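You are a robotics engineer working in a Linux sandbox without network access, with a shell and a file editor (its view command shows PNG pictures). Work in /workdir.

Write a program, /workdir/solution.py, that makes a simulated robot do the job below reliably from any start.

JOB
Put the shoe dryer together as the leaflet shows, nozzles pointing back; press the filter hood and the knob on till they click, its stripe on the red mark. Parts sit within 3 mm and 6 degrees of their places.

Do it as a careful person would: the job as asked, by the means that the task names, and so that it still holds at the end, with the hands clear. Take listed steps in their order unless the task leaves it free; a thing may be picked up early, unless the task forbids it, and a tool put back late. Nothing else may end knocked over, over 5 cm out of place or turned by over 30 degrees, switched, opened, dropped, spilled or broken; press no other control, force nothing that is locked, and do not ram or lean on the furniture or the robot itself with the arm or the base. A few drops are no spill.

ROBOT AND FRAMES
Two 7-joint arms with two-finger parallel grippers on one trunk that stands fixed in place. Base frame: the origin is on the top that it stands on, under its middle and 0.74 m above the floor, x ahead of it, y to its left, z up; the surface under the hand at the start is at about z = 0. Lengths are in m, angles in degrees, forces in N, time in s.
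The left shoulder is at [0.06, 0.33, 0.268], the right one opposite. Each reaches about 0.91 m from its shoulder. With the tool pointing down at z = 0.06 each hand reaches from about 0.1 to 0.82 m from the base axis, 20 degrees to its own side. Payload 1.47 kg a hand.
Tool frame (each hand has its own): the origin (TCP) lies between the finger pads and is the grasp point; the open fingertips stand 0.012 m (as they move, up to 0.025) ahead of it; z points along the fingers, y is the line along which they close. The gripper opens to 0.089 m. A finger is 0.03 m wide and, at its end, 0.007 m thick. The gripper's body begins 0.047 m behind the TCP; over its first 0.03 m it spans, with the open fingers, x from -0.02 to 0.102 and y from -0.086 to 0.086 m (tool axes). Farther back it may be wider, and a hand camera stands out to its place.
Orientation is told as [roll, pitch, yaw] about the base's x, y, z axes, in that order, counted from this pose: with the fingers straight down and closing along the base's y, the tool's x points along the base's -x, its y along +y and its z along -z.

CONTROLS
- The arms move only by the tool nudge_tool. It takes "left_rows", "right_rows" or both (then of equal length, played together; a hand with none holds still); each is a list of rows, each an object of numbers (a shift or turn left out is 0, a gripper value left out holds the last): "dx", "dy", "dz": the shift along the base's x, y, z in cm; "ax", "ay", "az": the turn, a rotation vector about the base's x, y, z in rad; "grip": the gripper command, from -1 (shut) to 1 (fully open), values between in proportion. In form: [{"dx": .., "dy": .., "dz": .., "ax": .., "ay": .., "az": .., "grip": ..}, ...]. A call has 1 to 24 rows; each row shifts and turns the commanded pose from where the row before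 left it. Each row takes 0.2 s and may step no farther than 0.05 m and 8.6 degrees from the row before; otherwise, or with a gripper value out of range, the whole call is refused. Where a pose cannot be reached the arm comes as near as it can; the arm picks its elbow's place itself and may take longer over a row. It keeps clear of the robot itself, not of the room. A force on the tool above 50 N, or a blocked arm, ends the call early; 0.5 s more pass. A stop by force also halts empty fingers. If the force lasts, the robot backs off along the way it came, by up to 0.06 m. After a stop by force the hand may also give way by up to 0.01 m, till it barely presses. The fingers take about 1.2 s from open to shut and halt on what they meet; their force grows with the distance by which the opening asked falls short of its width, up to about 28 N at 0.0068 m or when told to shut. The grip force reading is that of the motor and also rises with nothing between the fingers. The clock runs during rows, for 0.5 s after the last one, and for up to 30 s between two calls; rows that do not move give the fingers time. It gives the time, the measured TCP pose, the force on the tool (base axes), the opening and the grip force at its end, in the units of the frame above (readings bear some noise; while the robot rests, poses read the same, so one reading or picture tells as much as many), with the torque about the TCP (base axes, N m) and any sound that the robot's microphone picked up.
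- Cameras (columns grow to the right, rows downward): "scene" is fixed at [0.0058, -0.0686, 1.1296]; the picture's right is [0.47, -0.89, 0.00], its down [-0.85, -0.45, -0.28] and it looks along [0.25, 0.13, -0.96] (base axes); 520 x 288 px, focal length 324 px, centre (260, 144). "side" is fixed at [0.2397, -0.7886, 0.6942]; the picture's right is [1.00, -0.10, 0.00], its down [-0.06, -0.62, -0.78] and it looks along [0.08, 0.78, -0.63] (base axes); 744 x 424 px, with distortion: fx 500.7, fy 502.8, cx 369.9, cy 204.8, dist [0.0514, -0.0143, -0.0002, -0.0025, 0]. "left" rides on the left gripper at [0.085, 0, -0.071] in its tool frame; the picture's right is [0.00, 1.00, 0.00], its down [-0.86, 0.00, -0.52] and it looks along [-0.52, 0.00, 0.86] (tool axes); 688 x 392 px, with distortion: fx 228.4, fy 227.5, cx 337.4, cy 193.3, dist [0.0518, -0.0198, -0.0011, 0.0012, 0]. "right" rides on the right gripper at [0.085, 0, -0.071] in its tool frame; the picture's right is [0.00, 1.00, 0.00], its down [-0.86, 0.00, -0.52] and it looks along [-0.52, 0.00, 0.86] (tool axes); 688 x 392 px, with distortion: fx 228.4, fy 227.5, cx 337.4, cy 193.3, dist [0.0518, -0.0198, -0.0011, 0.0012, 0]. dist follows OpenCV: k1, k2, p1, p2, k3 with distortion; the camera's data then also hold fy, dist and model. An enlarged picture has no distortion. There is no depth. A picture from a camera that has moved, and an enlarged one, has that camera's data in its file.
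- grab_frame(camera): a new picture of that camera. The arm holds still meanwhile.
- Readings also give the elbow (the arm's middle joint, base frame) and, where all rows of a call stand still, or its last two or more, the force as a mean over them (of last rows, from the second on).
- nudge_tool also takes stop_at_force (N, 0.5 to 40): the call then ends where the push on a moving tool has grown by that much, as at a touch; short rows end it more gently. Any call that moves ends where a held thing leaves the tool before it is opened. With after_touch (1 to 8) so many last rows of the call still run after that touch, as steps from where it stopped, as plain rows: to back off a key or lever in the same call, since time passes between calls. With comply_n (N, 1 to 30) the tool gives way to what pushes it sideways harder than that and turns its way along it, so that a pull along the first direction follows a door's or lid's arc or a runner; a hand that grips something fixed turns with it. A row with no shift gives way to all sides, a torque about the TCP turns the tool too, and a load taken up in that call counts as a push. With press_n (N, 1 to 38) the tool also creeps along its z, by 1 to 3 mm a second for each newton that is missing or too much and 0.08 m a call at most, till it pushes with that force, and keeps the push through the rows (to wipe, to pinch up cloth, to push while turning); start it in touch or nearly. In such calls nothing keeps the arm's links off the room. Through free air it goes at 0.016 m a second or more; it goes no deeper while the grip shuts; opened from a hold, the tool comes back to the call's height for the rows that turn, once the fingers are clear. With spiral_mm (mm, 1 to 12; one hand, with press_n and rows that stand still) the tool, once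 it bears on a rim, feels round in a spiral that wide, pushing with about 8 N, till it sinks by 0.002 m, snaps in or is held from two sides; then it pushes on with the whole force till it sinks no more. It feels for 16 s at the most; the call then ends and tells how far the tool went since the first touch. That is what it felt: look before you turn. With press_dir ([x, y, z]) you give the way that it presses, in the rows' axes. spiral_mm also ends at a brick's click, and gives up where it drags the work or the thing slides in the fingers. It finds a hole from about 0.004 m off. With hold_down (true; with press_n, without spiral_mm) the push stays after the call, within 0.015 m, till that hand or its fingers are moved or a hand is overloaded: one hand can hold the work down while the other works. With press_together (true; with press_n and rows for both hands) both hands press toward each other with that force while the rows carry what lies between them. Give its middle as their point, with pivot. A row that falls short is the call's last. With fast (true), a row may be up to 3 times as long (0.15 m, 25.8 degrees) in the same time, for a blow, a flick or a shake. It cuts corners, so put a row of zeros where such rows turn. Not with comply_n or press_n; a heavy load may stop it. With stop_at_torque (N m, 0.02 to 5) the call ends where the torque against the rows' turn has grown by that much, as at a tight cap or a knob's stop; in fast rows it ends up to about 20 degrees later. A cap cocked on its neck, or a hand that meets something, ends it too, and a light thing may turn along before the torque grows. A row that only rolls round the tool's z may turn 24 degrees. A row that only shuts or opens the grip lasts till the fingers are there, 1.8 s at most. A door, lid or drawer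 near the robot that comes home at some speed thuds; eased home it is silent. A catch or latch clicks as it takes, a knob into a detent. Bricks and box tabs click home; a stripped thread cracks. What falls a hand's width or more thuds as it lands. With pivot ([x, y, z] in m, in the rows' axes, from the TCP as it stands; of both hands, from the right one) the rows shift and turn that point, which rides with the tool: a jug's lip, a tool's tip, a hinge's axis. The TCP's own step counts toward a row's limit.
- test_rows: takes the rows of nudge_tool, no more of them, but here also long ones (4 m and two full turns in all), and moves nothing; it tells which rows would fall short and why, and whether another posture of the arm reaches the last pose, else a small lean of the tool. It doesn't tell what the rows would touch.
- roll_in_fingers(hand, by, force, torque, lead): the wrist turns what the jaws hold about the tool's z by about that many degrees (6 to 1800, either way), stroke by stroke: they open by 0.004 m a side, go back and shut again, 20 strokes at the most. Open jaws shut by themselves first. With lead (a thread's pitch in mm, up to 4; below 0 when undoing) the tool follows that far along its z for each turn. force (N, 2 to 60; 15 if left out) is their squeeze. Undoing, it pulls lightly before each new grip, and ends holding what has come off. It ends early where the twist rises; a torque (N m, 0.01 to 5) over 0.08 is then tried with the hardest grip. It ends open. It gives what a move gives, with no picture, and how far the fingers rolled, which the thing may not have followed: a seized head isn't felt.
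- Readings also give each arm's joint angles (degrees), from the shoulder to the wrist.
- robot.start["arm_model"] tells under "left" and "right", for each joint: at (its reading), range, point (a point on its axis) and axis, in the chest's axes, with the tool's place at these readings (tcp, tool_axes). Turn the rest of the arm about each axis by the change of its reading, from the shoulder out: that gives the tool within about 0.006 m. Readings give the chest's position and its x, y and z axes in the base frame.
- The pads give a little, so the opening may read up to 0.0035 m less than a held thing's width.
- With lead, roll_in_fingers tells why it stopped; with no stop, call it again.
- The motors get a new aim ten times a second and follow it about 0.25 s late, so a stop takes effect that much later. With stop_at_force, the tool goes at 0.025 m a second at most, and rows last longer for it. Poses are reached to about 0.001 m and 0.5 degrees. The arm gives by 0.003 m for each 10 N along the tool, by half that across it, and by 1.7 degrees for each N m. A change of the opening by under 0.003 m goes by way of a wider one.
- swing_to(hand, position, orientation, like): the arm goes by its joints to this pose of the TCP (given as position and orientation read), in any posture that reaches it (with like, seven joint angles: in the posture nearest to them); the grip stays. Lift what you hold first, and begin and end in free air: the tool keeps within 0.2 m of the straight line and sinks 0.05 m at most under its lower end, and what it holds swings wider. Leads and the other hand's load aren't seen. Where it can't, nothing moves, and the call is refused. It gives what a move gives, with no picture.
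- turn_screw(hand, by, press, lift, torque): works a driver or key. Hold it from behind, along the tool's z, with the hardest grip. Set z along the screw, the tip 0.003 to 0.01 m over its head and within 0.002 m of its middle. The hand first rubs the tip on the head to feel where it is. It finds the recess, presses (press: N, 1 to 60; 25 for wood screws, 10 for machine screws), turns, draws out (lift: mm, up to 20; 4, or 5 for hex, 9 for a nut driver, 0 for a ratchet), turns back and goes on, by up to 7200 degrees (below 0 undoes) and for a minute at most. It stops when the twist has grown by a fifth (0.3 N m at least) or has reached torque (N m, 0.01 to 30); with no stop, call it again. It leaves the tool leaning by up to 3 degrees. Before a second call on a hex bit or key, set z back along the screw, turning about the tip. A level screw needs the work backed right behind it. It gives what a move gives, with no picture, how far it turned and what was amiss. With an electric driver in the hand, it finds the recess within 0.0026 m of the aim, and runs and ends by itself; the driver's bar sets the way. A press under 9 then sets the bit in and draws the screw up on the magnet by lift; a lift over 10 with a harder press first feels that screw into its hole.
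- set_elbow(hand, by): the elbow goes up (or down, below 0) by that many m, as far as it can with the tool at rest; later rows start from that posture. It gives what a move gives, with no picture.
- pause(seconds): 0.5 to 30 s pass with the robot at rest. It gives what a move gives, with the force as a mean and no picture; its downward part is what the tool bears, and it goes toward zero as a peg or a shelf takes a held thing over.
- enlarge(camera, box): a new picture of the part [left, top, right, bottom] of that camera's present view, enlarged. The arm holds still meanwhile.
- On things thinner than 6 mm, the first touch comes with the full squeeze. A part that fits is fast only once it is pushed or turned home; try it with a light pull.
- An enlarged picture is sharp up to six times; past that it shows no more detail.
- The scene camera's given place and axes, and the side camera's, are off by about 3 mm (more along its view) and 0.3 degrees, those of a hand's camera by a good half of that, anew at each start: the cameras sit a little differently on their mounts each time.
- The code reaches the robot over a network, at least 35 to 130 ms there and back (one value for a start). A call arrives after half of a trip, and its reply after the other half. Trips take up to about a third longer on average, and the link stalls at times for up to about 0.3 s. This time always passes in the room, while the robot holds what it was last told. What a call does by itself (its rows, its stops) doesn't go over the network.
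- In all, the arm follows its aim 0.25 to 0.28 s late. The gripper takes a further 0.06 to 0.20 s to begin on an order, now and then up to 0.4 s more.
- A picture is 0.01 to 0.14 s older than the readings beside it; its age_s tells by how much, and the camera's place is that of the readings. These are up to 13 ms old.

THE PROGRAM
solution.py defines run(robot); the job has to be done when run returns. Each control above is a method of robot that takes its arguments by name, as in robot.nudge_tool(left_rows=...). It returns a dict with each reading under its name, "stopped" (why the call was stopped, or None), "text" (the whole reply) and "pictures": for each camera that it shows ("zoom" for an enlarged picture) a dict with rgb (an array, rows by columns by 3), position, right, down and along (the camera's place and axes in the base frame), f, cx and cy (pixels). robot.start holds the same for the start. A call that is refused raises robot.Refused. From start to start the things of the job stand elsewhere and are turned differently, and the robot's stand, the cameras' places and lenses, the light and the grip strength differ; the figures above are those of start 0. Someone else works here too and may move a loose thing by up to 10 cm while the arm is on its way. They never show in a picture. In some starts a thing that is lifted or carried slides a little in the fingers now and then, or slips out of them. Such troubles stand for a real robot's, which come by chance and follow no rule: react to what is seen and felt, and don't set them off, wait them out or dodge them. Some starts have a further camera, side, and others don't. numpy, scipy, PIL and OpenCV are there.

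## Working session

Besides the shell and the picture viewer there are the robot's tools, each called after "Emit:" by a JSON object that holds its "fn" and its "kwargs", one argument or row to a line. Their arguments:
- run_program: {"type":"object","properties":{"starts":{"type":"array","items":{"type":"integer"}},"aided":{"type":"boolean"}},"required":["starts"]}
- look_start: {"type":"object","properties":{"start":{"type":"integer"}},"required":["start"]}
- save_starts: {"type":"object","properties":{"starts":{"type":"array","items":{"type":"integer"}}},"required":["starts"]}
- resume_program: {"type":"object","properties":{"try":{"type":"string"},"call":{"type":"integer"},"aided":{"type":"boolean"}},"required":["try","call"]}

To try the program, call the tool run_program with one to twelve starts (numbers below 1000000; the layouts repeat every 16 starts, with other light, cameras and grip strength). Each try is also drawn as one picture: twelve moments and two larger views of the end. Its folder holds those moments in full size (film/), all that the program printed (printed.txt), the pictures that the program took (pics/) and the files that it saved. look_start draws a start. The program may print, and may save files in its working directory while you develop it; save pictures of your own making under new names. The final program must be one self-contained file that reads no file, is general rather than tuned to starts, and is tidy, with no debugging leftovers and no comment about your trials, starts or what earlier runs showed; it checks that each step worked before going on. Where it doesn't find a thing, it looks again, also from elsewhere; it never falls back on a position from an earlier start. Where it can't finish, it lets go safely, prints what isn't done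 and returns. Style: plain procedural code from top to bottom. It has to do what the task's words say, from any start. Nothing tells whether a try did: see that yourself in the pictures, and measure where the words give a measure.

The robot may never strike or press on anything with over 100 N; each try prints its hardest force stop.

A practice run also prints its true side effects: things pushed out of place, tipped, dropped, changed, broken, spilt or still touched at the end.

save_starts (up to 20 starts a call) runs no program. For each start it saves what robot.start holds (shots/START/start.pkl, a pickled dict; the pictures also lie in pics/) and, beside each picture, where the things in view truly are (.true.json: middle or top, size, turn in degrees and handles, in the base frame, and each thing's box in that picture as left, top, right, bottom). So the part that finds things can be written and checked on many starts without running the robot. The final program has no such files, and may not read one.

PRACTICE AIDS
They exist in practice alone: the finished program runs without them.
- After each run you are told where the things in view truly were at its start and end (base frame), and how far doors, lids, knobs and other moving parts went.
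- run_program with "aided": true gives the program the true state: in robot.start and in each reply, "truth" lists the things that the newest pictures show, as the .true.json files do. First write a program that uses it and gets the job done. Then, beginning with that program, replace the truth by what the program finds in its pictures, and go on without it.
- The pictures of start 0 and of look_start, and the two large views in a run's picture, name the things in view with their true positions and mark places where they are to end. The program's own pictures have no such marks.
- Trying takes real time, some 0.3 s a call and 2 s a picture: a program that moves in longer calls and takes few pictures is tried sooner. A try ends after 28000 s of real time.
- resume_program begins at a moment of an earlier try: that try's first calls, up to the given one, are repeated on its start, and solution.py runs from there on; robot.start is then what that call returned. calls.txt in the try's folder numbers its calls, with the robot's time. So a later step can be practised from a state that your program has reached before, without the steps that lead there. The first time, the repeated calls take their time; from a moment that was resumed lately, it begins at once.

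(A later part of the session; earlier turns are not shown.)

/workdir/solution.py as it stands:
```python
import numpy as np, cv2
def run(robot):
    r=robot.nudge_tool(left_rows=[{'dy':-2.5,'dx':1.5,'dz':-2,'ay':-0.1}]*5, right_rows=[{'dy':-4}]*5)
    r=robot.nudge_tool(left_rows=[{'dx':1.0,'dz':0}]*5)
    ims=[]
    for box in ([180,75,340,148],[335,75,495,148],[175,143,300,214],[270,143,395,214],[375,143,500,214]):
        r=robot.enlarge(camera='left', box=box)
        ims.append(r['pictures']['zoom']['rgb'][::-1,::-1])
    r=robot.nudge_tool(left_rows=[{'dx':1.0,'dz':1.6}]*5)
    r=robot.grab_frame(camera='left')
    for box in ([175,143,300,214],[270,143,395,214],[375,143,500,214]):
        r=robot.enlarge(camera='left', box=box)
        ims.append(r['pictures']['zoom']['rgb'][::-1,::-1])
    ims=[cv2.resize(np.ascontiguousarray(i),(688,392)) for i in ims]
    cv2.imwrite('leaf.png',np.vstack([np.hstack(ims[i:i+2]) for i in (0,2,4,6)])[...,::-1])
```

View /workdir/runs/004_start0/leaf.png

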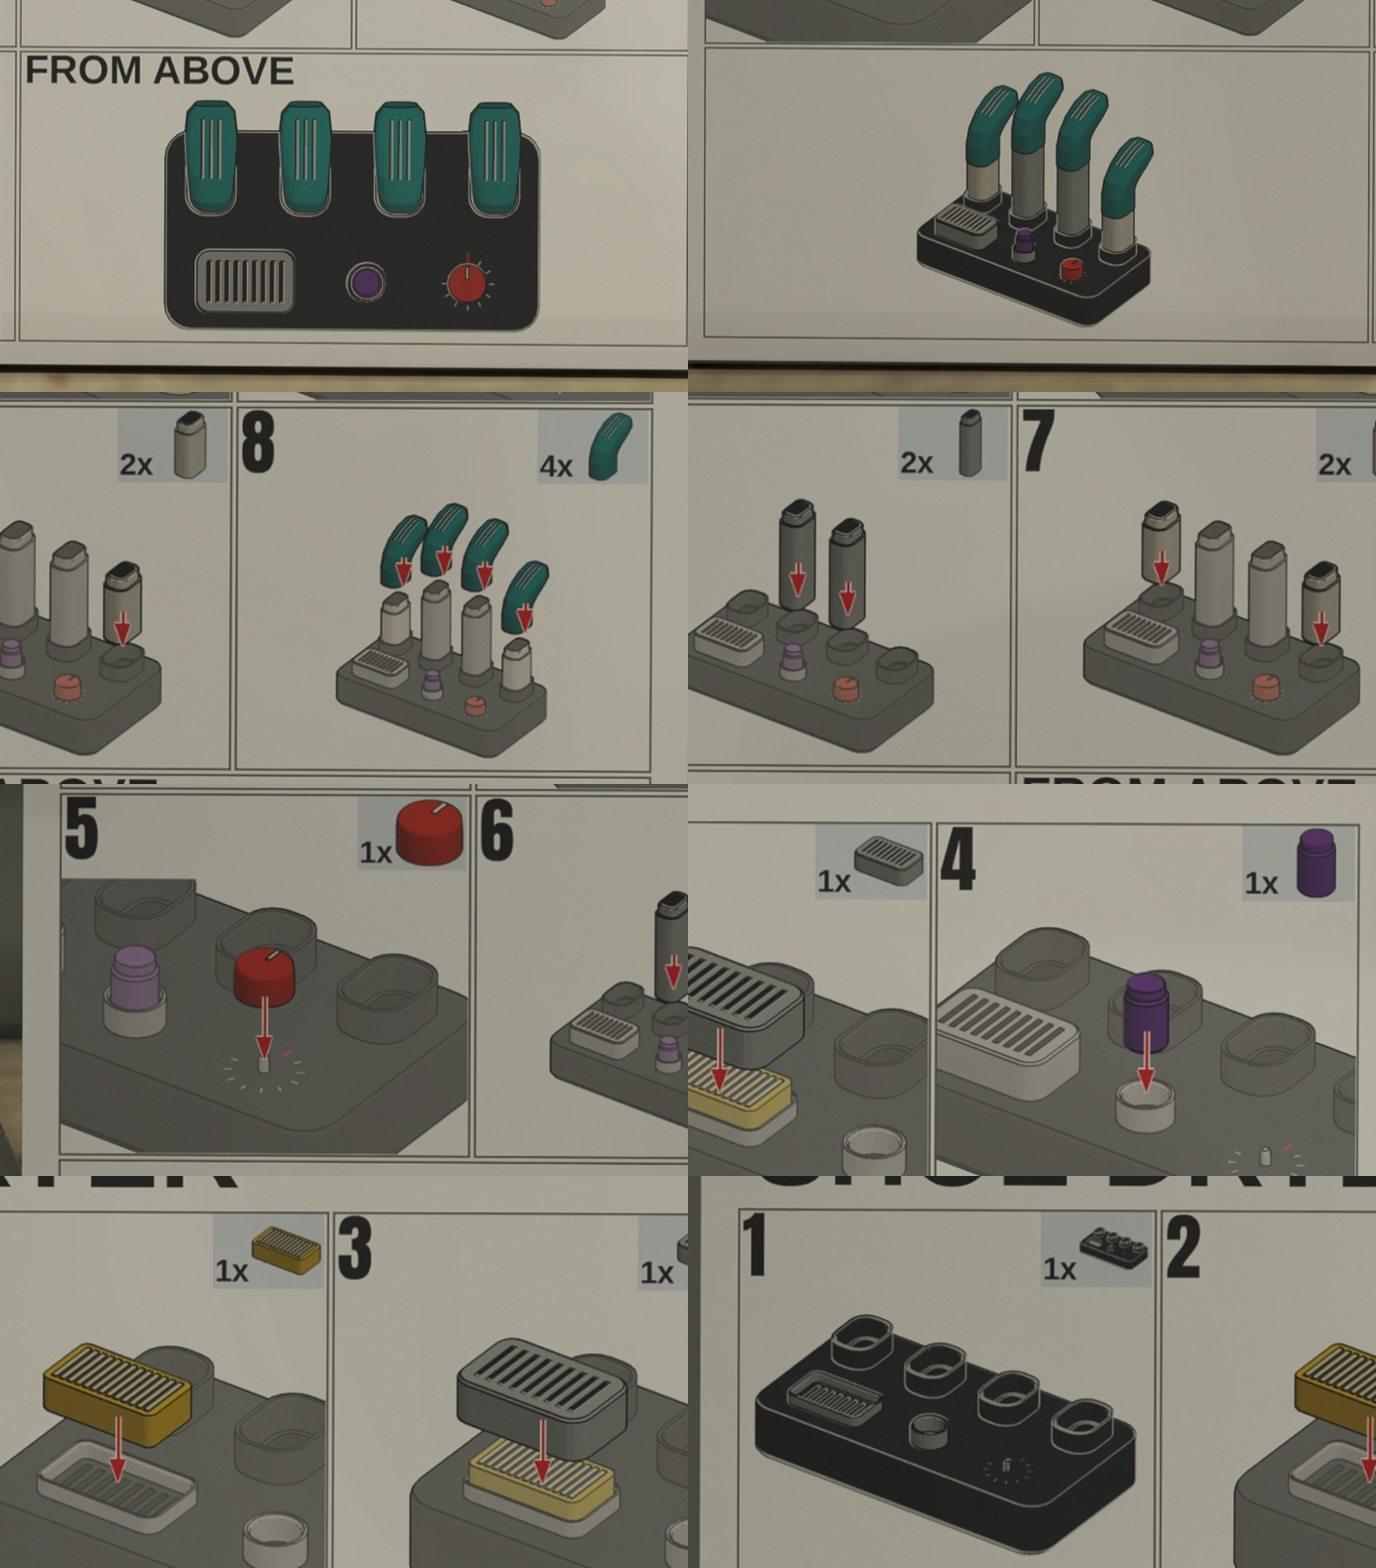

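```bash
cd /workdir; python3 - <<'E'
import pickle, numpy as np
np.set_printoptions(precision=3,suppress=True,linewidth=200)
from PIL import Image
for i in range(16):
    s=pickle.load(open(f'shots/{i}/start.pkl','rb'))
    m=s['arm_model']
    print(i,s['chest position'],m['left']['point'][0],m['right']['point'][0],s['left_position'],s['left_orientation'],s['right_position'],s['right_orientation'],s['left_joint angles'],s['right_joint angles'])
    P=s['pictures']
    print('    ',list(P),P['scene']['position'],P['scene']['f'],'dist' in P['scene'],P['left']['f'],P['right']['f'],P['left']['rgb'].shape,P['left'].get('dist'), P['side']['position'] if 'side' in P else '')
ims=[Image.open(f'/workdir/shots/{i}/pics/000_side.png').convert('RGB') for i in (1,2,5,8,9,11,13,14,15)]
W=Image.new('RGB',(660*3,376*3))
for i,m in enumerate(ims): W.paste(m.resize((660,376)),(660*(i%3),376*(i//3)))
W.save('/workdir/pics/all_side.png')
E
```

```text
0 [0.0, -0.0, 0.268] [0.06, 0.33, 0.0] [0.06, -0.33, 0.0] [0.3259, 0.2173, 0.3711] [0.0, 0.0, 0.0] [0.3818, -0.0869, 0.3626] [0.0, 0.0, 0.0] [67.9, -42.9, -27.4, 124.1, -18.3, 95.2, -134.6] [46.9, -14.4, -8.4, 109.7, -2.1, 84.5, -141.0]
     ['scene', 'right', 'left', 'side'] [ 0.006 -0.069  1.13 ] 323.7 False 228.4 228.4 (392, 688, 3) [ 0.052 -0.02  -0.001  0.001  0.   ] [ 0.24  -0.789  0.694]
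1 [-0.0001, 0.0002, 0.2681] [0.06, 0.33, 0.0] [0.06, -0.33, 0.0] [0.3766, 0.5306, 0.3377] [0.0, 0.0, 0.0] [0.4553, 0.0835, 0.3036] [0.0, 0.0, 0.0] [-38.9, -20.3, 5.3, 119.1, 1.9, 81.1, 145.8] [42.9, 19.2, 4.3, 79.9, -1.4, 81.0, -132.8]
     ['scene', 'right', 'left', 'side'] [-0.115 -0.002  1.081] 328.0 False 228.4 228.4 (392, 688, 3) [ 0.052 -0.02  -0.001  0.001  0.   ] [-0.285 -0.998  1.356]
2 [-0.0001, 0.0001, 0.2681] [0.06, 0.33, 0.0] [0.06, -0.33, 0.0] [0.4044, 0.2248, 0.2622] [0.0, 0.0, 0.0] [0.3674, -0.1357, 0.3635] [0.0, 0.0, 0.0] [36.7, -23.6, -17.1, 133.3, -7.2, 69.6, -156.5] [58.3, -23.6, -20.1, 116.1, -7.9, 86.2, -139.8]
     ['scene', 'right', 'left', 'side'] [-0.092 -0.044  1.118] 379.7 False 228.4 228.4 (392, 688, 3) [ 0.052 -0.02  -0.001  0.001  0.   ] [ 0.583 -1.021  0.983]
3 [0.0001, 0.0, 0.2682] [0.06, 0.33, 0.0] [0.06, -0.33, 0.0] [0.3847, 0.0735, 0.3138] [0.0, 0.0, 0.0] [0.4196, -0.1954, 0.2936] [0.0, 0.0, 0.0] [39.8, -12.7, -1.4, 116.3, -0.3, 76.5, -141.4] [80.5, -30.4, -48.3, 123.7, -22.7, 78.5, -138.8]
     ['scene', 'right', 'left', 'side'] [0.16  0.077 1.135] 329.4 False 228.4 228.4 (392, 688, 3) [ 0.052 -0.02  -0.001  0.001  0.   ] [-0.153 -0.401  0.932]
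4 [0.0001, 0.0001, 0.2681] [0.06, 0.33, 0.0] [0.06, -0.33, 0.0] [0.3801, 0.0944, 0.3564] [0.0, 0.0, 0.0] [0.3603, -0.1532, 0.3371] [0.0, 0.0, 0.0] [48.4, -15.8, -10.2, 111.9, -2.8, 83.7, -141.1] [59.6, -27.8, -22.3, 123.1, -10.3, 83.0, -139.1]
     ['scene', 'right', 'left', 'side'] [-0.094 -0.002  0.791] 227.9 False 228.4 228.4 (392, 688, 3) [ 0.052 -0.02  -0.001  0.001  0.   ] [ 0.533 -0.773  0.66 ]
5 [0.0001, -0.0002, 0.2678] [0.06, 0.33, 0.0] [0.06, -0.33, 0.0] [0.3903, 0.0335, 0.3004] [0.0, 0.0, 0.0] [0.4062, -0.2867, 0.3143] [0.0, 0.0, 0.0] [31.6, -7.0, 9.7, 112.6, 1.2, 74.2, -139.1] [82.9, -50.7, -49.9, 124.2, -36.4, 93.2, -136.4]
     ['scene', 'right', 'left', 'side'] [ 0.444 -0.004  1.513] 384.8 False 228.4 228.4 (392, 688, 3) [ 0.052 -0.02  -0.001  0.001  0.   ] [ 0.003 -0.941  0.509]
6 [-0.0001, 0.0001, 0.2681] [0.06, 0.33, 0.0] [0.06, -0.33, 0.0] [0.3905, 0.0297, 0.2838] [0.0, 0.0, 0.0] [0.4337, -0.4017, 0.3238] [0.0, 0.0, 0.0] [-37.3, 55.0, 111.6, 110.2, -49.9, 94.8, -98.3] [-61.2, -26.6, 40.1, 119.9, 17.0, 81.5, 153.2]
     ['scene', 'right', 'left', 'side'] [0.461 0.131 1.115] 317.8 False 228.4 228.4 (392, 688, 3) [ 0.052 -0.02  -0.001  0.001  0.   ] [-0.117  0.553  1.27 ]
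7 [0.0, -0.0001, 0.2678] [0.06, 0.33, 0.0] [0.06, -0.33, 0.0] [0.3466, 0.1823, 0.3497] [0.0, 0.0, 0.0] [0.3791, -0.0984, 0.2907] [0.0, 0.0, 0.0] [61.8, -34.1, -24.4, 124.5, -13.4, 87.2, -138.2] [48.1, -16.6, -10.7, 123.4, -3.2, 73.0, -141.2]
     ['scene', 'right', 'left', 'side'] [-0.089 -0.023  1.37 ] 395.6 False 228.4 228.4 (392, 688, 3) [ 0.052 -0.02  -0.001  0.001  0.   ] [0.166 0.894 0.479]
8 [-0.0, -0.0001, 0.2679] [0.06, 0.33, 0.0] [0.06, -0.33, 0.0] [0.378, 0.2665, 0.3486] [0.0, -0.1, 0.1] [0.3825, -0.0839, 0.3466] [0.0, 0.0, 0.0] [82.1, -50.2, -43.0, 122.4, -32.0, 97.5, -133.4] [46.4, -14.2, -7.8, 112.2, -1.9, 81.9, -140.9]
     ['scene', 'right', 'left', 'side'] [-0.02  -0.025  1.039] 313.0 False 228.4 228.4 (392, 688, 3) [ 0.052 -0.02  -0.001  0.001  0.   ] [0.494 0.806 0.629]
9 [-0.0, -0.0001, 0.2682] [0.06, 0.33, 0.0] [0.06, -0.33, 0.0] [0.3946, 0.2918, 0.2704] [0.0, 0.0, 0.0] [0.384, -0.0761, 0.3069] [0.0, 0.0, 0.0] [56.4, -37.5, -39.5, 134.8, -23.4, 77.0, -151.2] [42.6, -13.1, -4.0, 117.7, -0.9, 75.4, -141.1]
     ['scene', 'right', 'left', 'side'] [-0.204  0.156  1.387] 395.6 False 228.4 228.4 (392, 688, 3) [ 0.052 -0.02  -0.001  0.001  0.   ] [ 0.107 -0.796  0.633]
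10 [-0.0, -0.0001, 0.2679] [0.06, 0.33, 0.0] [0.06, -0.33, 0.0] [0.3893, 0.0435, 0.3335] [0.0, 0.0, 0.0] [0.4239, -0.3246, 0.2927] [0.0, 0.0, 0.0] [37.0, -8.4, 3.7, 108.7, 0.5, 79.6, -139.4] [-59.0, -35.8, 46.4, 126.9, 25.5, 80.5, 156.9]
     ['scene', 'right', 'left', 'side'] [-0.09   0.043  1.122] 395.6 False 228.4 228.4 (392, 688, 3) [ 0.052 -0.02  -0.001  0.001  0.   ] [0.171 0.842 0.717]
11 [-0.0001, 0.0, 0.268] [0.06, 0.33, 0.0] [0.06, -0.33, 0.0] [0.4197, 0.1956, 0.3107] [0.0, 0.0, 0.0] [0.4401, -0.1431, 0.2905] [0.0, 0.0, 0.0] [84.9, -32.9, -49.9, 120.9, -24.9, 82.5, -136.6] [84.5, -18.1, -51.3, 117.6, -14.6, 74.5, -141.4]
     ['scene', 'right', 'left', 'side'] [-0.049 -0.059  1.061] 395.6 False 228.4 228.4 (392, 688, 3) [ 0.052 -0.02  -0.001  0.001  0.   ] [0.39  0.82  0.792]
12 [-0.0001, 0.0002, 0.268] [0.06, 0.33, 0.0] [0.06, -0.33, 0.0] [0.3197, 0.2263, 0.3713] [0.0, 0.0, 0.0] [0.5044, -0.1099, 0.2645] [0.0, 0.0, 0.0] [67.0, -44.9, -26.9, 125.1, -18.7, 96.1, -134.8] [5.2, 4.1, 21.9, 106.4, -1.6, 69.8, -152.4]
     ['scene', 'right', 'left', 'side'] [-0.068  0.011  1.105] 395.6 False 228.4 228.4 (392, 688, 3) [ 0.052 -0.02  -0.001  0.001  0.   ] [ 0.339 -0.742  0.691]
13 [-0.0001, 0.0001, 0.2681] [0.06, 0.33, 0.0] [0.06, -0.33, 0.0] [0.3932, 0.2441, 0.2739] [0.0, 0.0, 0.0] [0.4359, -0.1552, 0.285] [0.0, 0.0, 0.0] [36.0, -27.6, -17.9, 134.1, -8.6, 72.5, -157.5] [83.1, -20.6, -50.6, 120.0, -16.4, 74.1, -140.9]
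     ['scene', 'right', 'left', 'side'] [0.022 0.131 1.075] 393.1 False 228.4 228.4 (392, 688, 3) [ 0.052 -0.02  -0.001  0.001  0.   ] [0.536 1.197 1.363]
14 [-0.0001, -0.0001, 0.2682] [0.06, 0.33, 0.0] [0.06, -0.33, 0.0] [0.3878, 0.0546, 0.3102] [-0.2, -0.1, -0.1] [0.382, -0.2611, 0.2976] [0.0, 0.0, 0.0] [35.3, -10.1, 4.3, 114.3, 0.9, 75.7, -140.7] [72.5, -45.0, -43.0, 131.0, -29.0, 85.7, -138.6]
     ['scene', 'right', 'left', 'side'] [-0.096 -0.011  0.79 ] 190.4 False 228.4 228.4 (392, 688, 3) [ 0.052 -0.02  -0.001  0.001  0.   ] [0.59  0.531 0.963]
15 [-0.0, 0.0001, 0.268] [0.06, 0.33, 0.0] [0.06, -0.33, 0.0] [0.3678, 0.2808, 0.3404] [0.0, 0.0, 0.0] [0.3756, -0.1111, 0.3436] [0.0, 0.0, 0.0] [64.7, -44.5, -36.2, 126.6, -24.5, 91.7, -143.7] [48.2, -18.7, -11.1, 116.5, -3.6, 81.9, -141.9]
     ['scene', 'right', 'left', 'side'] [-0.121  0.084  1.092] 395.6 False 228.4 228.4 (392, 688, 3) [ 0.052 -0.02  -0.001  0.001  0.   ] [0.536 1.27  0.824]
```

View /workdir/pics/all_side.png

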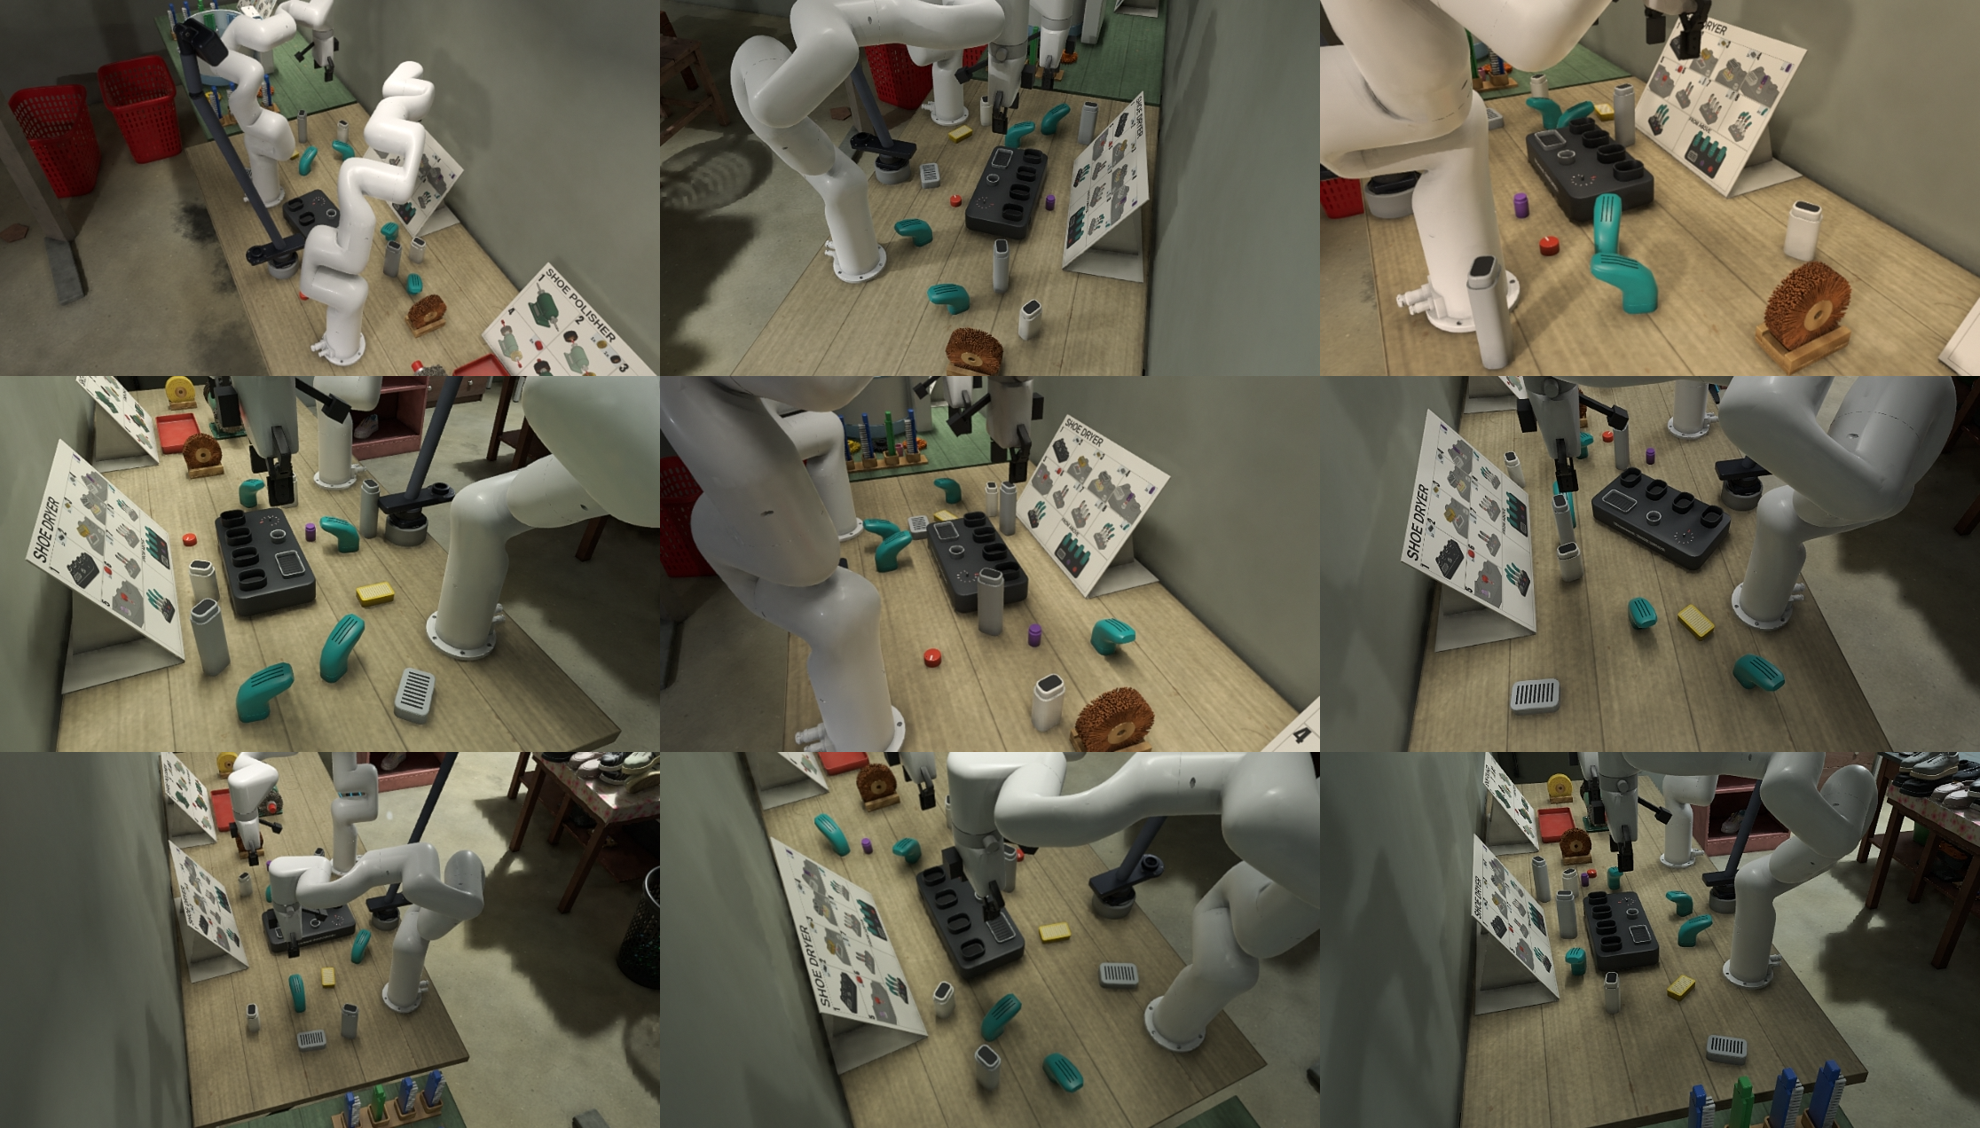

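```bash
mkdir -p /workdir/dev && cd /workdir/dev && cat > ex_common.py <<'E'
import numpy as np, cv2, pickle
from scipy.spatial.transform import Rotation as Rot
np.set_printoptions(precision=4,suppress=True,linewidth=200)
R0=np.diag([-1.,1,-1])
def Rz(a): return Rot.from_euler('z',a,degrees=True).as_matrix()
def Ry(a): return Rot.from_euler('y',a,degrees=True).as_matrix()
def toolR(yaw,pitch=0): return Rz(yaw)@Ry(pitch)@R0
class S: pass
def init(robot):
    S.robot=robot; S.r=robot.start; S.shots=[]; S.yaw={'left':S.r['left_orientation'][2],'right':S.r['right_orientation'][2]}
    S.truth=robot.start.get('truth')
def pose(h):
    return np.array(S.r[h+'_position']), Rot.from_euler('xyz',S.r[h+'_orientation'],degrees=True).as_matrix()@R0
def call(name,**k):
    r=getattr(S.robot,name)(**k)
    if 'left_position' in r: S.r=r
    return r
def rows_to(h,p,yaw,pitch=0,step=0.04):
    p0,Ra=pose(h); Rb=toolR(yaw,pitch)
    y0=S.yaw[h]
    Ra_=Rz(-y0)@Ra; Rb_=Rz(-yaw)@Rb
    rv=Rot.from_matrix(Rb_@Ra_.T).as_rotvec()
    n=int(max(1,np.ceil(np.linalg.norm(p-p0)/step),np.ceil(np.hypot(yaw-y0,np.degrees(np.linalg.norm(rv)))/8.2)))
    rows=[];Rp=Ra
    for i in range(1,n+1):
        Ri=Rz(y0+(yaw-y0)*i/n)@Rot.from_rotvec(rv*i/n).as_matrix()@Ra_
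        w=Rot.from_matrix(Ri@Rp.T).as_rotvec(); Rp=Ri
        d=(p-p0)/n*100
        rows.append(dict(dx=float(d[0]),dy=float(d[1]),dz=float(d[2]),ax=float(w[0]),ay=float(w[1]),az=float(w[2])))
    return rows
def move(h,p,yaw,pitch=0,step=0.04,verbose=True,**k):
    p=np.array(p,float)
    rows=rows_to(h,p,yaw,pitch,step)
    for i in range(0,len(rows),24):
        r=call('nudge_tool',**{h+'_rows':rows[i:i+24]},**k)
        if r['stopped']: print('STOP',r['stopped']); break
    S.yaw[h]=yaw
    q,R=pose(h)
    if verbose: print(h,p,yaw,pitch,'err',(q-p)*1000,np.degrees(Rot.from_matrix(R@toolR(yaw,pitch).T).as_rotvec()).round(2),S.r[h+'_joint angles'],S.r['t'])
    return r
CAM=np.array([0.085,0,-0.071])
def view_from(target,dist,yaw,pitch,off=0):
    R=toolR(yaw,pitch)
    a=np.radians(31.13+off)
    d=R@np.array([-np.sin(a),0,np.cos(a)])
    return np.array(target)-dist*d-R@CAM
def cam_now(h):
    p,R=pose(h); a=np.radians(31.13)
    return dict(position=p+R@CAM,right=R@[0,1,0],down=R@[-np.cos(a),0,-np.sin(a)],along=R@[-np.sin(a),0,np.cos(a)])
def zoom(h,target,radius,tag):
    c=cam_now(h); v=np.array(target)-c['position']; z=v@c['along']
    u=337.4+228.4*(v@c['right'])/z; w=193.3+227.5*(v@c['down'])/z
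    hh=max(228*radius/z,32.7); ww=hh*688/392
    box=[int(max(0,u-ww)),int(max(0,w-hh)),int(min(688,u+ww)),int(min(392,w+hh))]
    r=call('enlarge',camera=h,box=box)
    S.shots.append(dict(tag=tag,hand=h,pic=r['pictures']['zoom'],pose=pose(h),box=box,opening=S.r[h+'_opening']))
    return r['pictures']['zoom']
def frame(h,tag):
    r=call('grab_frame',camera=h)
    S.shots.append(dict(tag=tag,hand=h,pic=r['pictures'][h],pose=pose(h) if h in('left','right') else None,truth=r.get('truth')))
    return r['pictures'][h]
def save():
    pickle.dump(dict(shots=S.shots,truth=S.truth),open('shots.pkl','wb'))
def things(name): return [t for t in S.truth if t['name']==name]
E
cat > ex1.py <<'E'
def run(robot):
    init(robot)
    try: go()
    finally: save()
def go():
    move('right',[0.3,-0.45,0.36],0)
    b=np.array(things('shoe dryer base')[0]['centre']); b[2]=0.06
    for yaw,pitch,dist in ((0,0,0.32),(0,20,0.32),(60,0,0.32),(120,0,0.33),(180,10,0.34),(240,0,0.33),(300,0,0.33)):
        move('left',view_from(b,dist,yaw,pitch),yaw,pitch)
        r=call('pause',seconds=0.5); print('  after pause',pose('left')[0])
        zoom('left',b,0.115,'base')
        for o in ((0,-0.1),(0,0),(0,0.1)):
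            zoom('left',b+[o[0],o[1],0],0.07,'base')
    print(r['text'])
    move('left',[0.3,0.3,0.36],180)
    def orbit(h,t,yaws,dist,rad,zmin=0.2):
        c=np.array(t['centre'])
        for yaw,pitch in yaws:
            move(h,view_from(c,dist,yaw,pitch),yaw,pitch)
            zoom(h,c,rad,t['name']+str(t['centre']))
    orbit('left',things('air filter')[0],((180,0),(130,0),(240,10),(300,10)),0.28,0.045)
    orbit('left',things('filter hood')[0],((300,0),(240,10),(200,0)),0.28,0.05)
    move('left',[0.3,0.3,0.36],180)
    move('left',[0.3,0.45,0.36],180)
    move('right',[0.3,-0.3,0.36],-60)
    orbit('right',things('timer knob')[0],((0,0),(-90,0),(-180,10),(-270,0)),0.28,0.035)
    orbit('right',things('scent cartridge')[0],((-270,0),(0,0),(-60,-10)),0.28,0.035)
E
cat ex_common.py ex1.py > ../solution.py
python3 - <<'E'
import pickle, numpy as np
np.set_printoptions(precision=4,suppress=True,linewidth=200)
from scipy.spatial.transform import Rotation as Rot
def fk(m,q):
    T=np.eye(4);pts=[];ax=[]
    for i in range(7):
        a=np.array(m['axis'][i]);a/=np.linalg.norm(a);p=np.array(m['point'][i])
        pts.append(T[:3,:3]@p+T[:3,3]);ax.append(T[:3,:3]@a)
        R=Rot.from_rotvec(a*np.radians(q[i]-m['at'][i])).as_matrix()
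        Ti=np.eye(4);Ti[:3,:3]=R;Ti[:3,3]=p-R@p
        T=T@Ti
    return np.array(pts),np.array(ax),T[:3,:3]@m['tcp']+T[:3,3],T[:3,:3]@np.array(m['tool_axes']).T
for i in (0,6):
  s=pickle.load(open(f'/workdir/shots/{i}/start.pkl','rb'))
  for h in ('left','right'):
    P,A,t,R=fk(s['arm_model'][h],[0]*7)
    print(h);print(np.hstack([P,A]));print(t,R.ravel())
E
```

```text
left
[[ 0.06    0.33    0.      0.      0.     -1.    ]
 [ 0.06    0.33    0.      0.      1.      0.    ]
 [ 0.0601  0.33    0.293   0.     -0.     -1.    ]
 [ 0.1125  0.33    0.2931  0.      1.     -0.    ]
 [ 0.0349  0.33    0.6356  0.     -0.     -1.    ]
 [ 0.0349  0.33    0.6356 -0.      1.     -0.    ]
 [-0.0411  0.3301  0.7326  0.0002 -0.0001 -1.    ]]
[-0.0411  0.3301  0.8824] [-1.     -0.     -0.0002  0.     -1.      0.0001 -0.0002  0.0001  1.    ]
right
[[ 0.06   -0.33    0.      0.      0.      1.    ]
 [ 0.06   -0.33    0.     -0.0001  1.      0.    ]
 [ 0.06   -0.33    0.293  -0.0001 -0.      1.    ]
 [ 0.1124 -0.33    0.293  -0.0001  1.      0.    ]
 [ 0.0348 -0.3301  0.6355 -0.0001 -0.0001  1.    ]
 [ 0.0348 -0.3301  0.6355 -0.0001  1.      0.    ]
 [-0.0412 -0.3301  0.7325 -0.     -0.      1.    ]]
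[-0.0412 -0.3301  0.8823] [-1.      0.0001 -0.     -0.0001 -1.     -0.     -0.     -0.      1.    ]
left
[[ 0.06    0.33    0.      0.      0.     -1.    ]
 [ 0.06    0.33    0.     -0.      1.      0.    ]
 [ 0.06    0.33    0.293   0.     -0.0001 -1.    ]
 [ 0.1124  0.3299  0.2931  0.      1.     -0.0001]
 [ 0.035   0.33    0.6356 -0.     -0.0002 -1.    ]
 [ 0.035   0.33    0.6356  0.0001  1.     -0.0001]
 [-0.0411  0.33    0.7325 -0.0001 -0.0001 -1.    ]]
[-0.0411  0.3301  0.8823] [-1.     -0.0001  0.0001  0.0001 -1.      0.0001  0.0001  0.0001  1.    ]
right
[[ 0.06   -0.33    0.      0.      0.      1.    ]
 [ 0.06   -0.33    0.      0.      1.      0.    ]
 [ 0.06   -0.33    0.293   0.     -0.      1.    ]
 [ 0.1125 -0.33    0.293   0.0001  1.      0.    ]
 [ 0.0351 -0.3299  0.6355  0.0002 -0.      1.    ]
 [ 0.0351 -0.3299  0.6355  0.0001  1.     -0.0001]
 [-0.0409 -0.33    0.7325  0.0002  0.0001  1.    ]]
[-0.0409 -0.3301  0.8823] [-1.     -0.0001  0.0002  0.0001 -1.      0.0001  0.0002  0.0001  1.    ]
```

Emit:
{"fn": "run_program", "kwargs": {
  "starts": [2],
  "aided": true
}}

```text
start 2: the program crashed; ended at 38 s after 51 calls; force stops 0; side effects: none; picture: runs/005_start2/film.png
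truly, at the start (base frame, m): shoe dryer base middle [0.35, -0.005, 0.038], turned -90.0 degrees; short air tube middle [0.188, 0.327, 0.045], turned -155.0 degrees; shoe nozzle middle [0.413, 0.348, 0.043], turned -51.0 degrees; long air tube middle [0.52, 0.312, 0.07], turned 88.0 degrees; shoe nozzle middle [0.323, 0.236, 0.043], turned -84.0 degrees; long air tube middle [0.406, -0.302, 0.07], turned -160.0 degrees; shoe nozzle middle [0.166, -0.235, 0.043], turned 141.0 degrees; short air tube middle [0.498, -0.402, 0.045], turned -34.0 degrees; shoe nozzle middle [0.315, -0.398, 0.043], turned 131.0 degrees; air filter middle [0.133, 0.226, 0.01], turned -122.0 degrees; scent cartridge middle [0.469, -0.014, 0.02], turned -96.0 degrees; filter hood middle [0.112, 0.008, 0.013], turned 117.0 degrees; timer knob middle [0.216, -0.067, 0.009], turned 34.0 degrees; leaflet middle [0.615, -0.001, 0.133], turned -85.0 degrees
truly, at the end (base frame, m): shoe dryer base middle [0.35, -0.005, 0.038], turned -90.0 degrees; short air tube middle [0.188, 0.327, 0.045], turned -155.0 degrees; shoe nozzle middle [0.413, 0.348, 0.043], turned -51.0 degrees; long air tube middle [0.52, 0.312, 0.07], turned 88.0 degrees; shoe nozzle middle [0.323, 0.236, 0.043], turned -84.0 degrees; long air tube middle [0.406, -0.302, 0.07], turned -160.0 degrees; shoe nozzle middle [0.166, -0.235, 0.043], turned 141.0 degrees; short air tube middle [0.498, -0.402, 0.045], turned -34.0 degrees; shoe nozzle middle [0.315, -0.398, 0.043], turned 131.0 degrees; air filter middle [0.133, 0.226, 0.01], turned -122.0 degrees; scent cartridge middle [0.469, -0.014, 0.02], turned -96.0 degrees; filter hood middle [0.112, 0.008, 0.013], turned 117.0 degrees; timer knob middle [0.216, -0.067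, 0.009], turned 34.0 degrees; new brush middle [0.41, -0.515, 0.063], turned 0.0 degrees; end cap middle [0.285, -0.66, 0.095], turned 90.0 degrees; shaft spacer middle [0.285, -0.68, 0.095], turned 90.0 degrees
-0.04 -0.14  0.2 ] [36.6, -23.3, 8.4, 132.2, 3.4, 70.8, 163.4] 25.3
  after pause [0.3082 0.07   0.272 ]
t: 26.4
left_position: [0.3082, 0.07, 0.272]
left_orientation: [0.0, -0.1, -60.0]
left_contact_force: [-0.9, 0.0, -0.2]
left_mean force: [0.02, 0.18, -0.16]
left_torque: [0.01, 0.0, 0.01]
left_opening: 0.089
left_grip_force: 0.1
left_joint angles: [36.6, -23.2, 8.4, 132.1, 3.4, 70.8, 163.2]
left_elbow: [0.0019, 0.3639, 0.5566]
right_position: [0.3003, -0.4489, 0.3588]
right_orientation: [0.0, 0.0, 0.0]
right_contact_force: [0.3, -0.3, -0.6]
right_mean force: [-0.01, -0.15, -0.08]
right_torque: [0.01, 0.0, 0.0]
right_opening: 0.089
right_grip_force: 0.1
right_joint angles: [47.7, -62.0, -36.1, 126.6, -33.0, 107.1, -162.0]
right_elbow: [-0.0787, -0.5258, 0.443]
chest position: [-0.0001, 0.0001, 0.2681]
chest axes: [[1.0, 0.0, 0.0], [0.0, 1.0, 0.0], [0.0, 0.0, 1.0]]
left [0.3  0.3  0.36] 180 0 err [ 0.5 -0.4  0.2] [ 0.1 -0.2  0. ] [58.3, -55.2, -26.5, 130.9, -22.0, 100.3, 38.2] 30.3
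left [0.1928 0.226  0.1787] 180 0 err [-1.0548  0.2    -0.279 ] [ 0.2 -0.2  0.2] [57.1, -73.1, -16.0, 171.2, -15.7, 81.6, 54.9] 32.1
left [0.1714 0.1802 0.1787] 130 0 err [-0.0097 -0.8251  0.321 ] [ 0.23  0.19 -0.3 ] [78.0, -67.2, -21.7, 168.5, -20.2, 78.2, 23.4] 34.1
left [0.1478 0.2516 0.1865] 240 10 err [  9.2219 -27.3964  -2.9927] [ -2.7    3.21 -42.7 ] [22.1, -91.2, 25.4, 173.0, 21.8, 93.1, 42.1] 37.3
Traceback (most recent call last):
  File "solution.py", line 67, in run
    try: go()
         ~~^^
  File "solution.py", line 85, in go
    orbit('left',things('air filter')[0],((180,0),(130,0),(240,10),(300,10)),0.28,0.045)
    ~~~~~^^^^^^^^^^^^^^^^^^^^^^^^^^^^^^^^^^^^^^^^^^^^^^^^^^^^^^^^^^^^^^^^^^^^^^^^^^^^^^^
  File "solution.py", line 83, in orbit
    move(h,view_from(c,dist,yaw,pitch),yaw,pitch)
    ~~~~^^^^^^^^^^^^^^^^^^^^^^^^^^^^^^^^^^^^^^^^^
  File "solution.py", line 35, in move
    r=call('nudge_tool',**{h+'_rows':rows[i:i+24]},**k)
  File "solution.py", line 15, in call
    r=getattr(S.robot,name)(**k)
Refused: row 1 steps farther than a row can; nothing moved
```

```bash
cd /workdir; head -18 runs/005_start2/printed.txt; cat > dev/mont.py <<'E'
import sys,pickle,cv2,numpy as np
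def mont(ims,cols,out,size=(688,392)):
    ims=[cv2.resize(np.ascontiguousarray(i),size,interpolation=cv2.INTER_AREA) if i.shape[1::-1]!=size else i for i in ims]
    while len(ims)%cols: ims.append(np.zeros_like(ims[0]))
    cv2.imwrite(out,np.vstack([np.hstack(ims[i:i+cols]) for i in range(0,len(ims),cols)])[...,::-1])
if __name__=='__main__':
    d=pickle.load(open(sys.argv[1],'rb'))['shots']
    idx=eval(sys.argv[2]); cols=int(sys.argv[3]) if len(sys.argv)>3 else 2
    g=float(sys.argv[4]) if len(sys.argv)>4 else 1
    print(len(d),[(i,d[i]['tag']) for i in idx])
    mont([(255*(d[i]['pic']['rgb']/255.)**g).astype(np.uint8) for i in idx],cols,'/workdir/pics/m.png')
E
python3 dev/mont.py runs/005_start2/shots.pkl "[0,1,2,3,16,28]" 2 0.6
```

```text
right [ 0.3  -0.45  0.36] 0 0 err [ 0.3  1.1 -1.3] [0. 0. 0.] [47.7, -62.1, -36.1, 126.6, -33.0, 107.1, -162.0] 3.2
left [ 0.2696 -0.005   0.2629] 0 0 err [-0.0659  0.6     0.1811] [ 0.1 -0.1  0. ] [50.0, -15.7, 7.2, 127.2, 1.9, 68.5, -123.8] 5.2
  after pause [ 0.2693 -0.0035  0.2627]
left [ 0.3438 -0.005   0.2782] 0 20 err [-0.219  -1.4     0.5085] [-0.38  0.   -0.16] [44.3, 4.3, -2.0, 102.7, 13.7, 88.0, -140.3] 7.7
  after pause [ 0.3433 -0.0063  0.2775]
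left [ 0.3098 -0.0747  0.2629] 60 0 err [-0.2829  1.258   0.7811] [0.27 0.07 0.3 ] [50.5, -0.1, 7.9, 111.1, -0.1, 69.3, -61.4] 11.2
  after pause [ 0.3095 -0.0737  0.2638]
left [ 0.3928 -0.0791  0.2715] 120 0 err [ 0.198  -0.5648  1.0212] [-0.14  0.04 -0.  ] [47.5, 9.8, 3.7, 97.6, -0.6, 72.5, -8.7] 14.7
  after pause [ 0.3929 -0.0797  0.2725]
left [ 0.4012 -0.005   0.2925] 180 10 err [ 0.4147  0.4    -0.2586] [-0.1  -0.2   0.28] [44.9, -5.6, 2.7, 114.6, -8.0, 64.3, 50.9] 18.3
  after pause [ 0.4016 -0.0051  0.2922]
left [0.3928 0.0691 0.2715] 240 0 err [-0.602  -0.4352 -1.0788] [ 0.17 -0.1   0.1 ] [42.6, -10.4, -4.0, 121.0, -0.9, 69.4, 99.1] 21.8
  after pause [0.3923 0.0687 0.2707]
left [0.3072 0.0691 0.2715] 300 0 err [0.602  0.8648 0.7212] [-0.04 -0.14  0.2 ] [36.6, -23.3, 8.4, 132.2, 3.4, 70.8, 163.4] 25.3
  after pause [0.3082 0.07   0.272 ]
t: 26.4
left_position: [0.3082, 0.07, 0.272]
left_orientation: [0.0, -0.1, -60.0]
31 [(0, 'base'), (1, 'base'), (2, 'base'), (3, 'base'), (16, 'base'), (28, 'air filter[0.133, 0.226, 0.01]')]
```

View /workdir/pics/m.png

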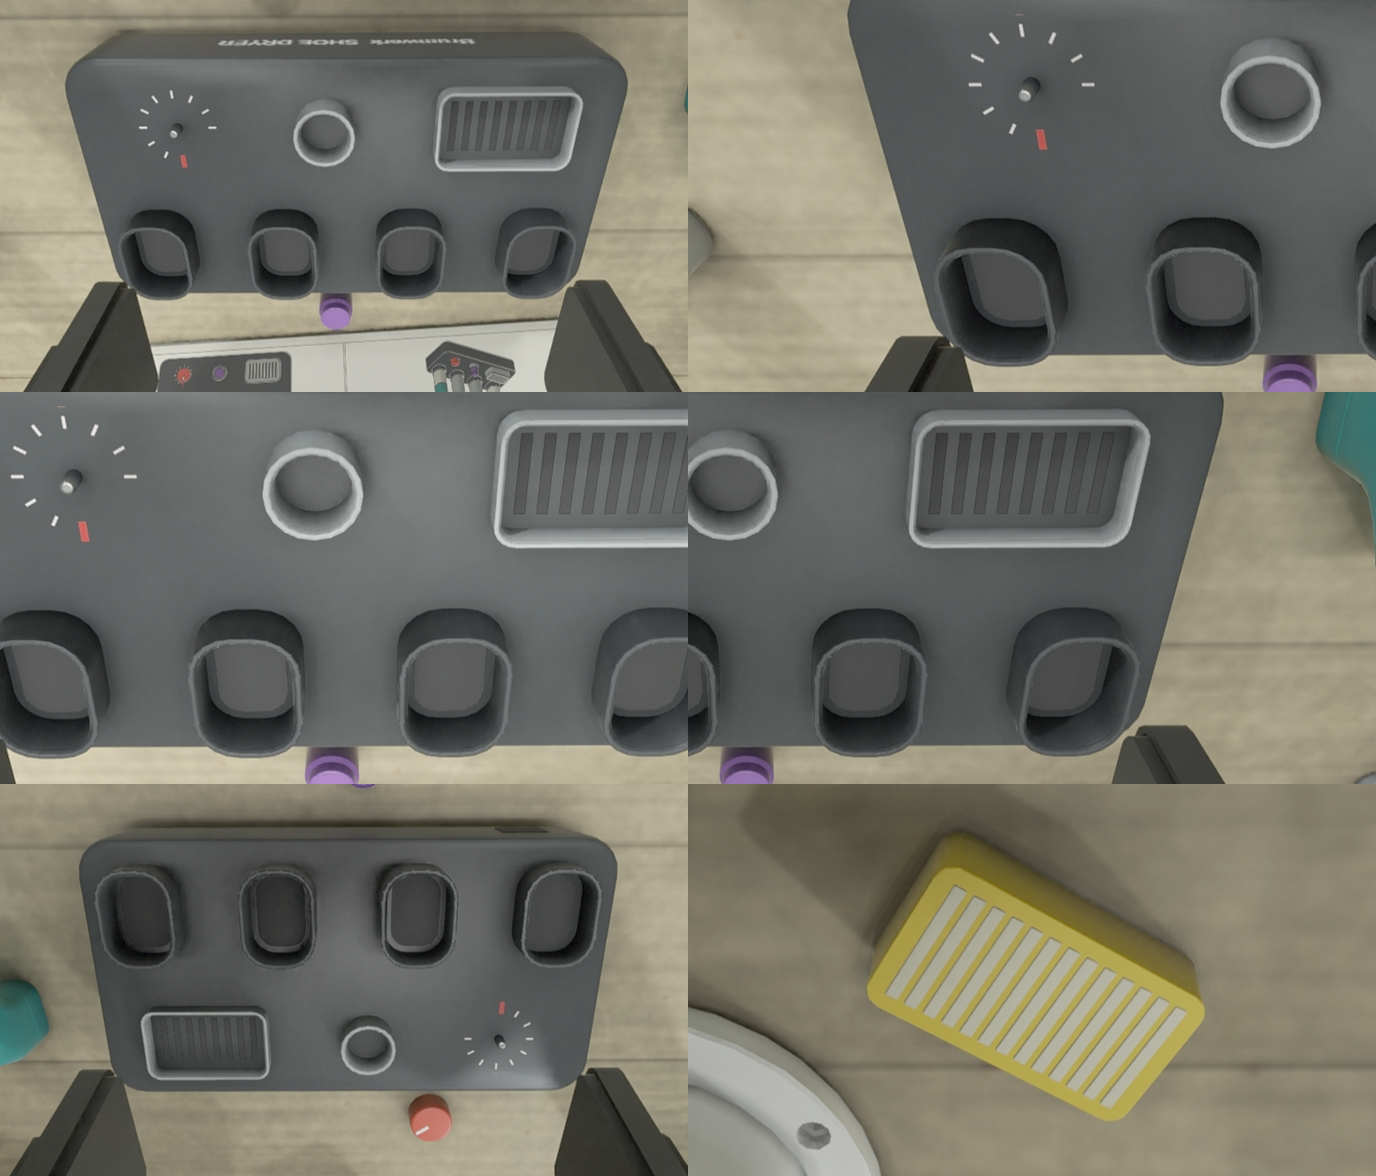

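```bash
cd /workdir/dev && cat > ex2.py <<'E'
def run(robot):
    init(robot)
    try: go()
    finally: save()
def feasible(h,p,yaw,pitch):
    rows=rows_to(h,np.array(p),yaw,pitch)
    k=int(np.ceil(len(rows)/24))
    rows=[{a:sum(r[a] for r in rows[i:i+k]) for a in rows[0]} for i in range(0,len(rows),k)]
    r=call('test_rows',**{h+'_rows':rows})
    print('TEST',yaw,pitch,{k:v for k,v in r.items() if k!='pictures'})
    return 'short' not in r['text']
def orbit(h,c,tag,views,rad):
    c=np.array(c)
    for yaw,pitch,dist in views:
        p=view_from(c,dist,yaw,pitch)
        if not feasible(h,p,yaw,pitch): continue
        move(h,p,yaw,pitch)
        if isinstance(tag,list):
            for t,cc,rr in tag: zoom(h,cc,rr,t)
        else: zoom(h,c,rad,tag)
def go():
    move('left',[0.3,0.45,0.36],0)
    move('right',[0.35,-0.1,0.3],0)
    for rows in ([{'dx':0}],[{'dx':0}],[{'dx':0.1}],[{'dx':0.1}],[{'dx':0.1}],[{'dx':-0.05}],[{'dx':-0.05}],[{'dx':-0.05}],[{'dx':-0.05}],[{'dx':-0.1}],[{'dy':0.05}],[{'dy':0.05}],[{'dy':0.05}],[{'dy':-0.05}],[{'dy':-0.05}],[{'dy':-0.05}],[{'dz':-1}],[{'dz':-1}],[{'dz':-1}],[{'dz':3}],[{'dz':0}]*5):
        r=call('nudge_tool',right_rows=rows); print(rows[0],r['right_position'],r['right_orientation'],r['t'])
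    B=lambda x,y,z: np.array([0.35+y,-0.005-x,z])
    feats=[('shaft',B(0.095,-0.045,0.055),0.02),('well',B(0.012,-0.045,0.06),0.02),('tray',B(-0.088,-0.045,0.06),0.02),('sock',B(0.039,0.04,0.07),0.02),('sock',B(-0.039,0.04,0.07),0.02),('knob',[0.216,-0.067,0.01],0.02),('cart',[0.469,-0.014,0.02],0.02)]
    orbit('right',B(0,-0.02,0.06),feats,((0,0,0.22),(0,-25,0.25),(-90,0,0.22),(-90,-25,0.25),(-180,0,0.22),(-270,0,0.22),(-270,-25,0.25)),0)
    move('right',[0.3,-0.05,0.3],-180)
    orbit('right',[0.112,0.008,0.013],'hood',((-180,0,0.25),(-180,-25,0.25),(-230,0,0.25),(-130,0,0.25)),0.04)
    move('right',[0.35,-0.2,0.3],-180)
    feats=[('long',[0.406,-0.302,0.07],0.07),('longtop',[0.406,-0.302,0.13],0.025),('short',[0.498,-0.402,0.045],0.05),('shorttop',[0.498,-0.402,0.08],0.025),('nozzle',[0.315,-0.398,0.043],0.055)]
    orbit('right',[0.4,-0.38,0.08],feats,((-180,0,0.29),(-140,-20,0.33),(-90,0,0.29),(-50,-20,0.33),(0,0,0.29),(-230,-20,0.33),(-270,0,0.29)),0)
E
cat ex_common.py ex2.py > ../solution.py
```

```text
(no output)
```

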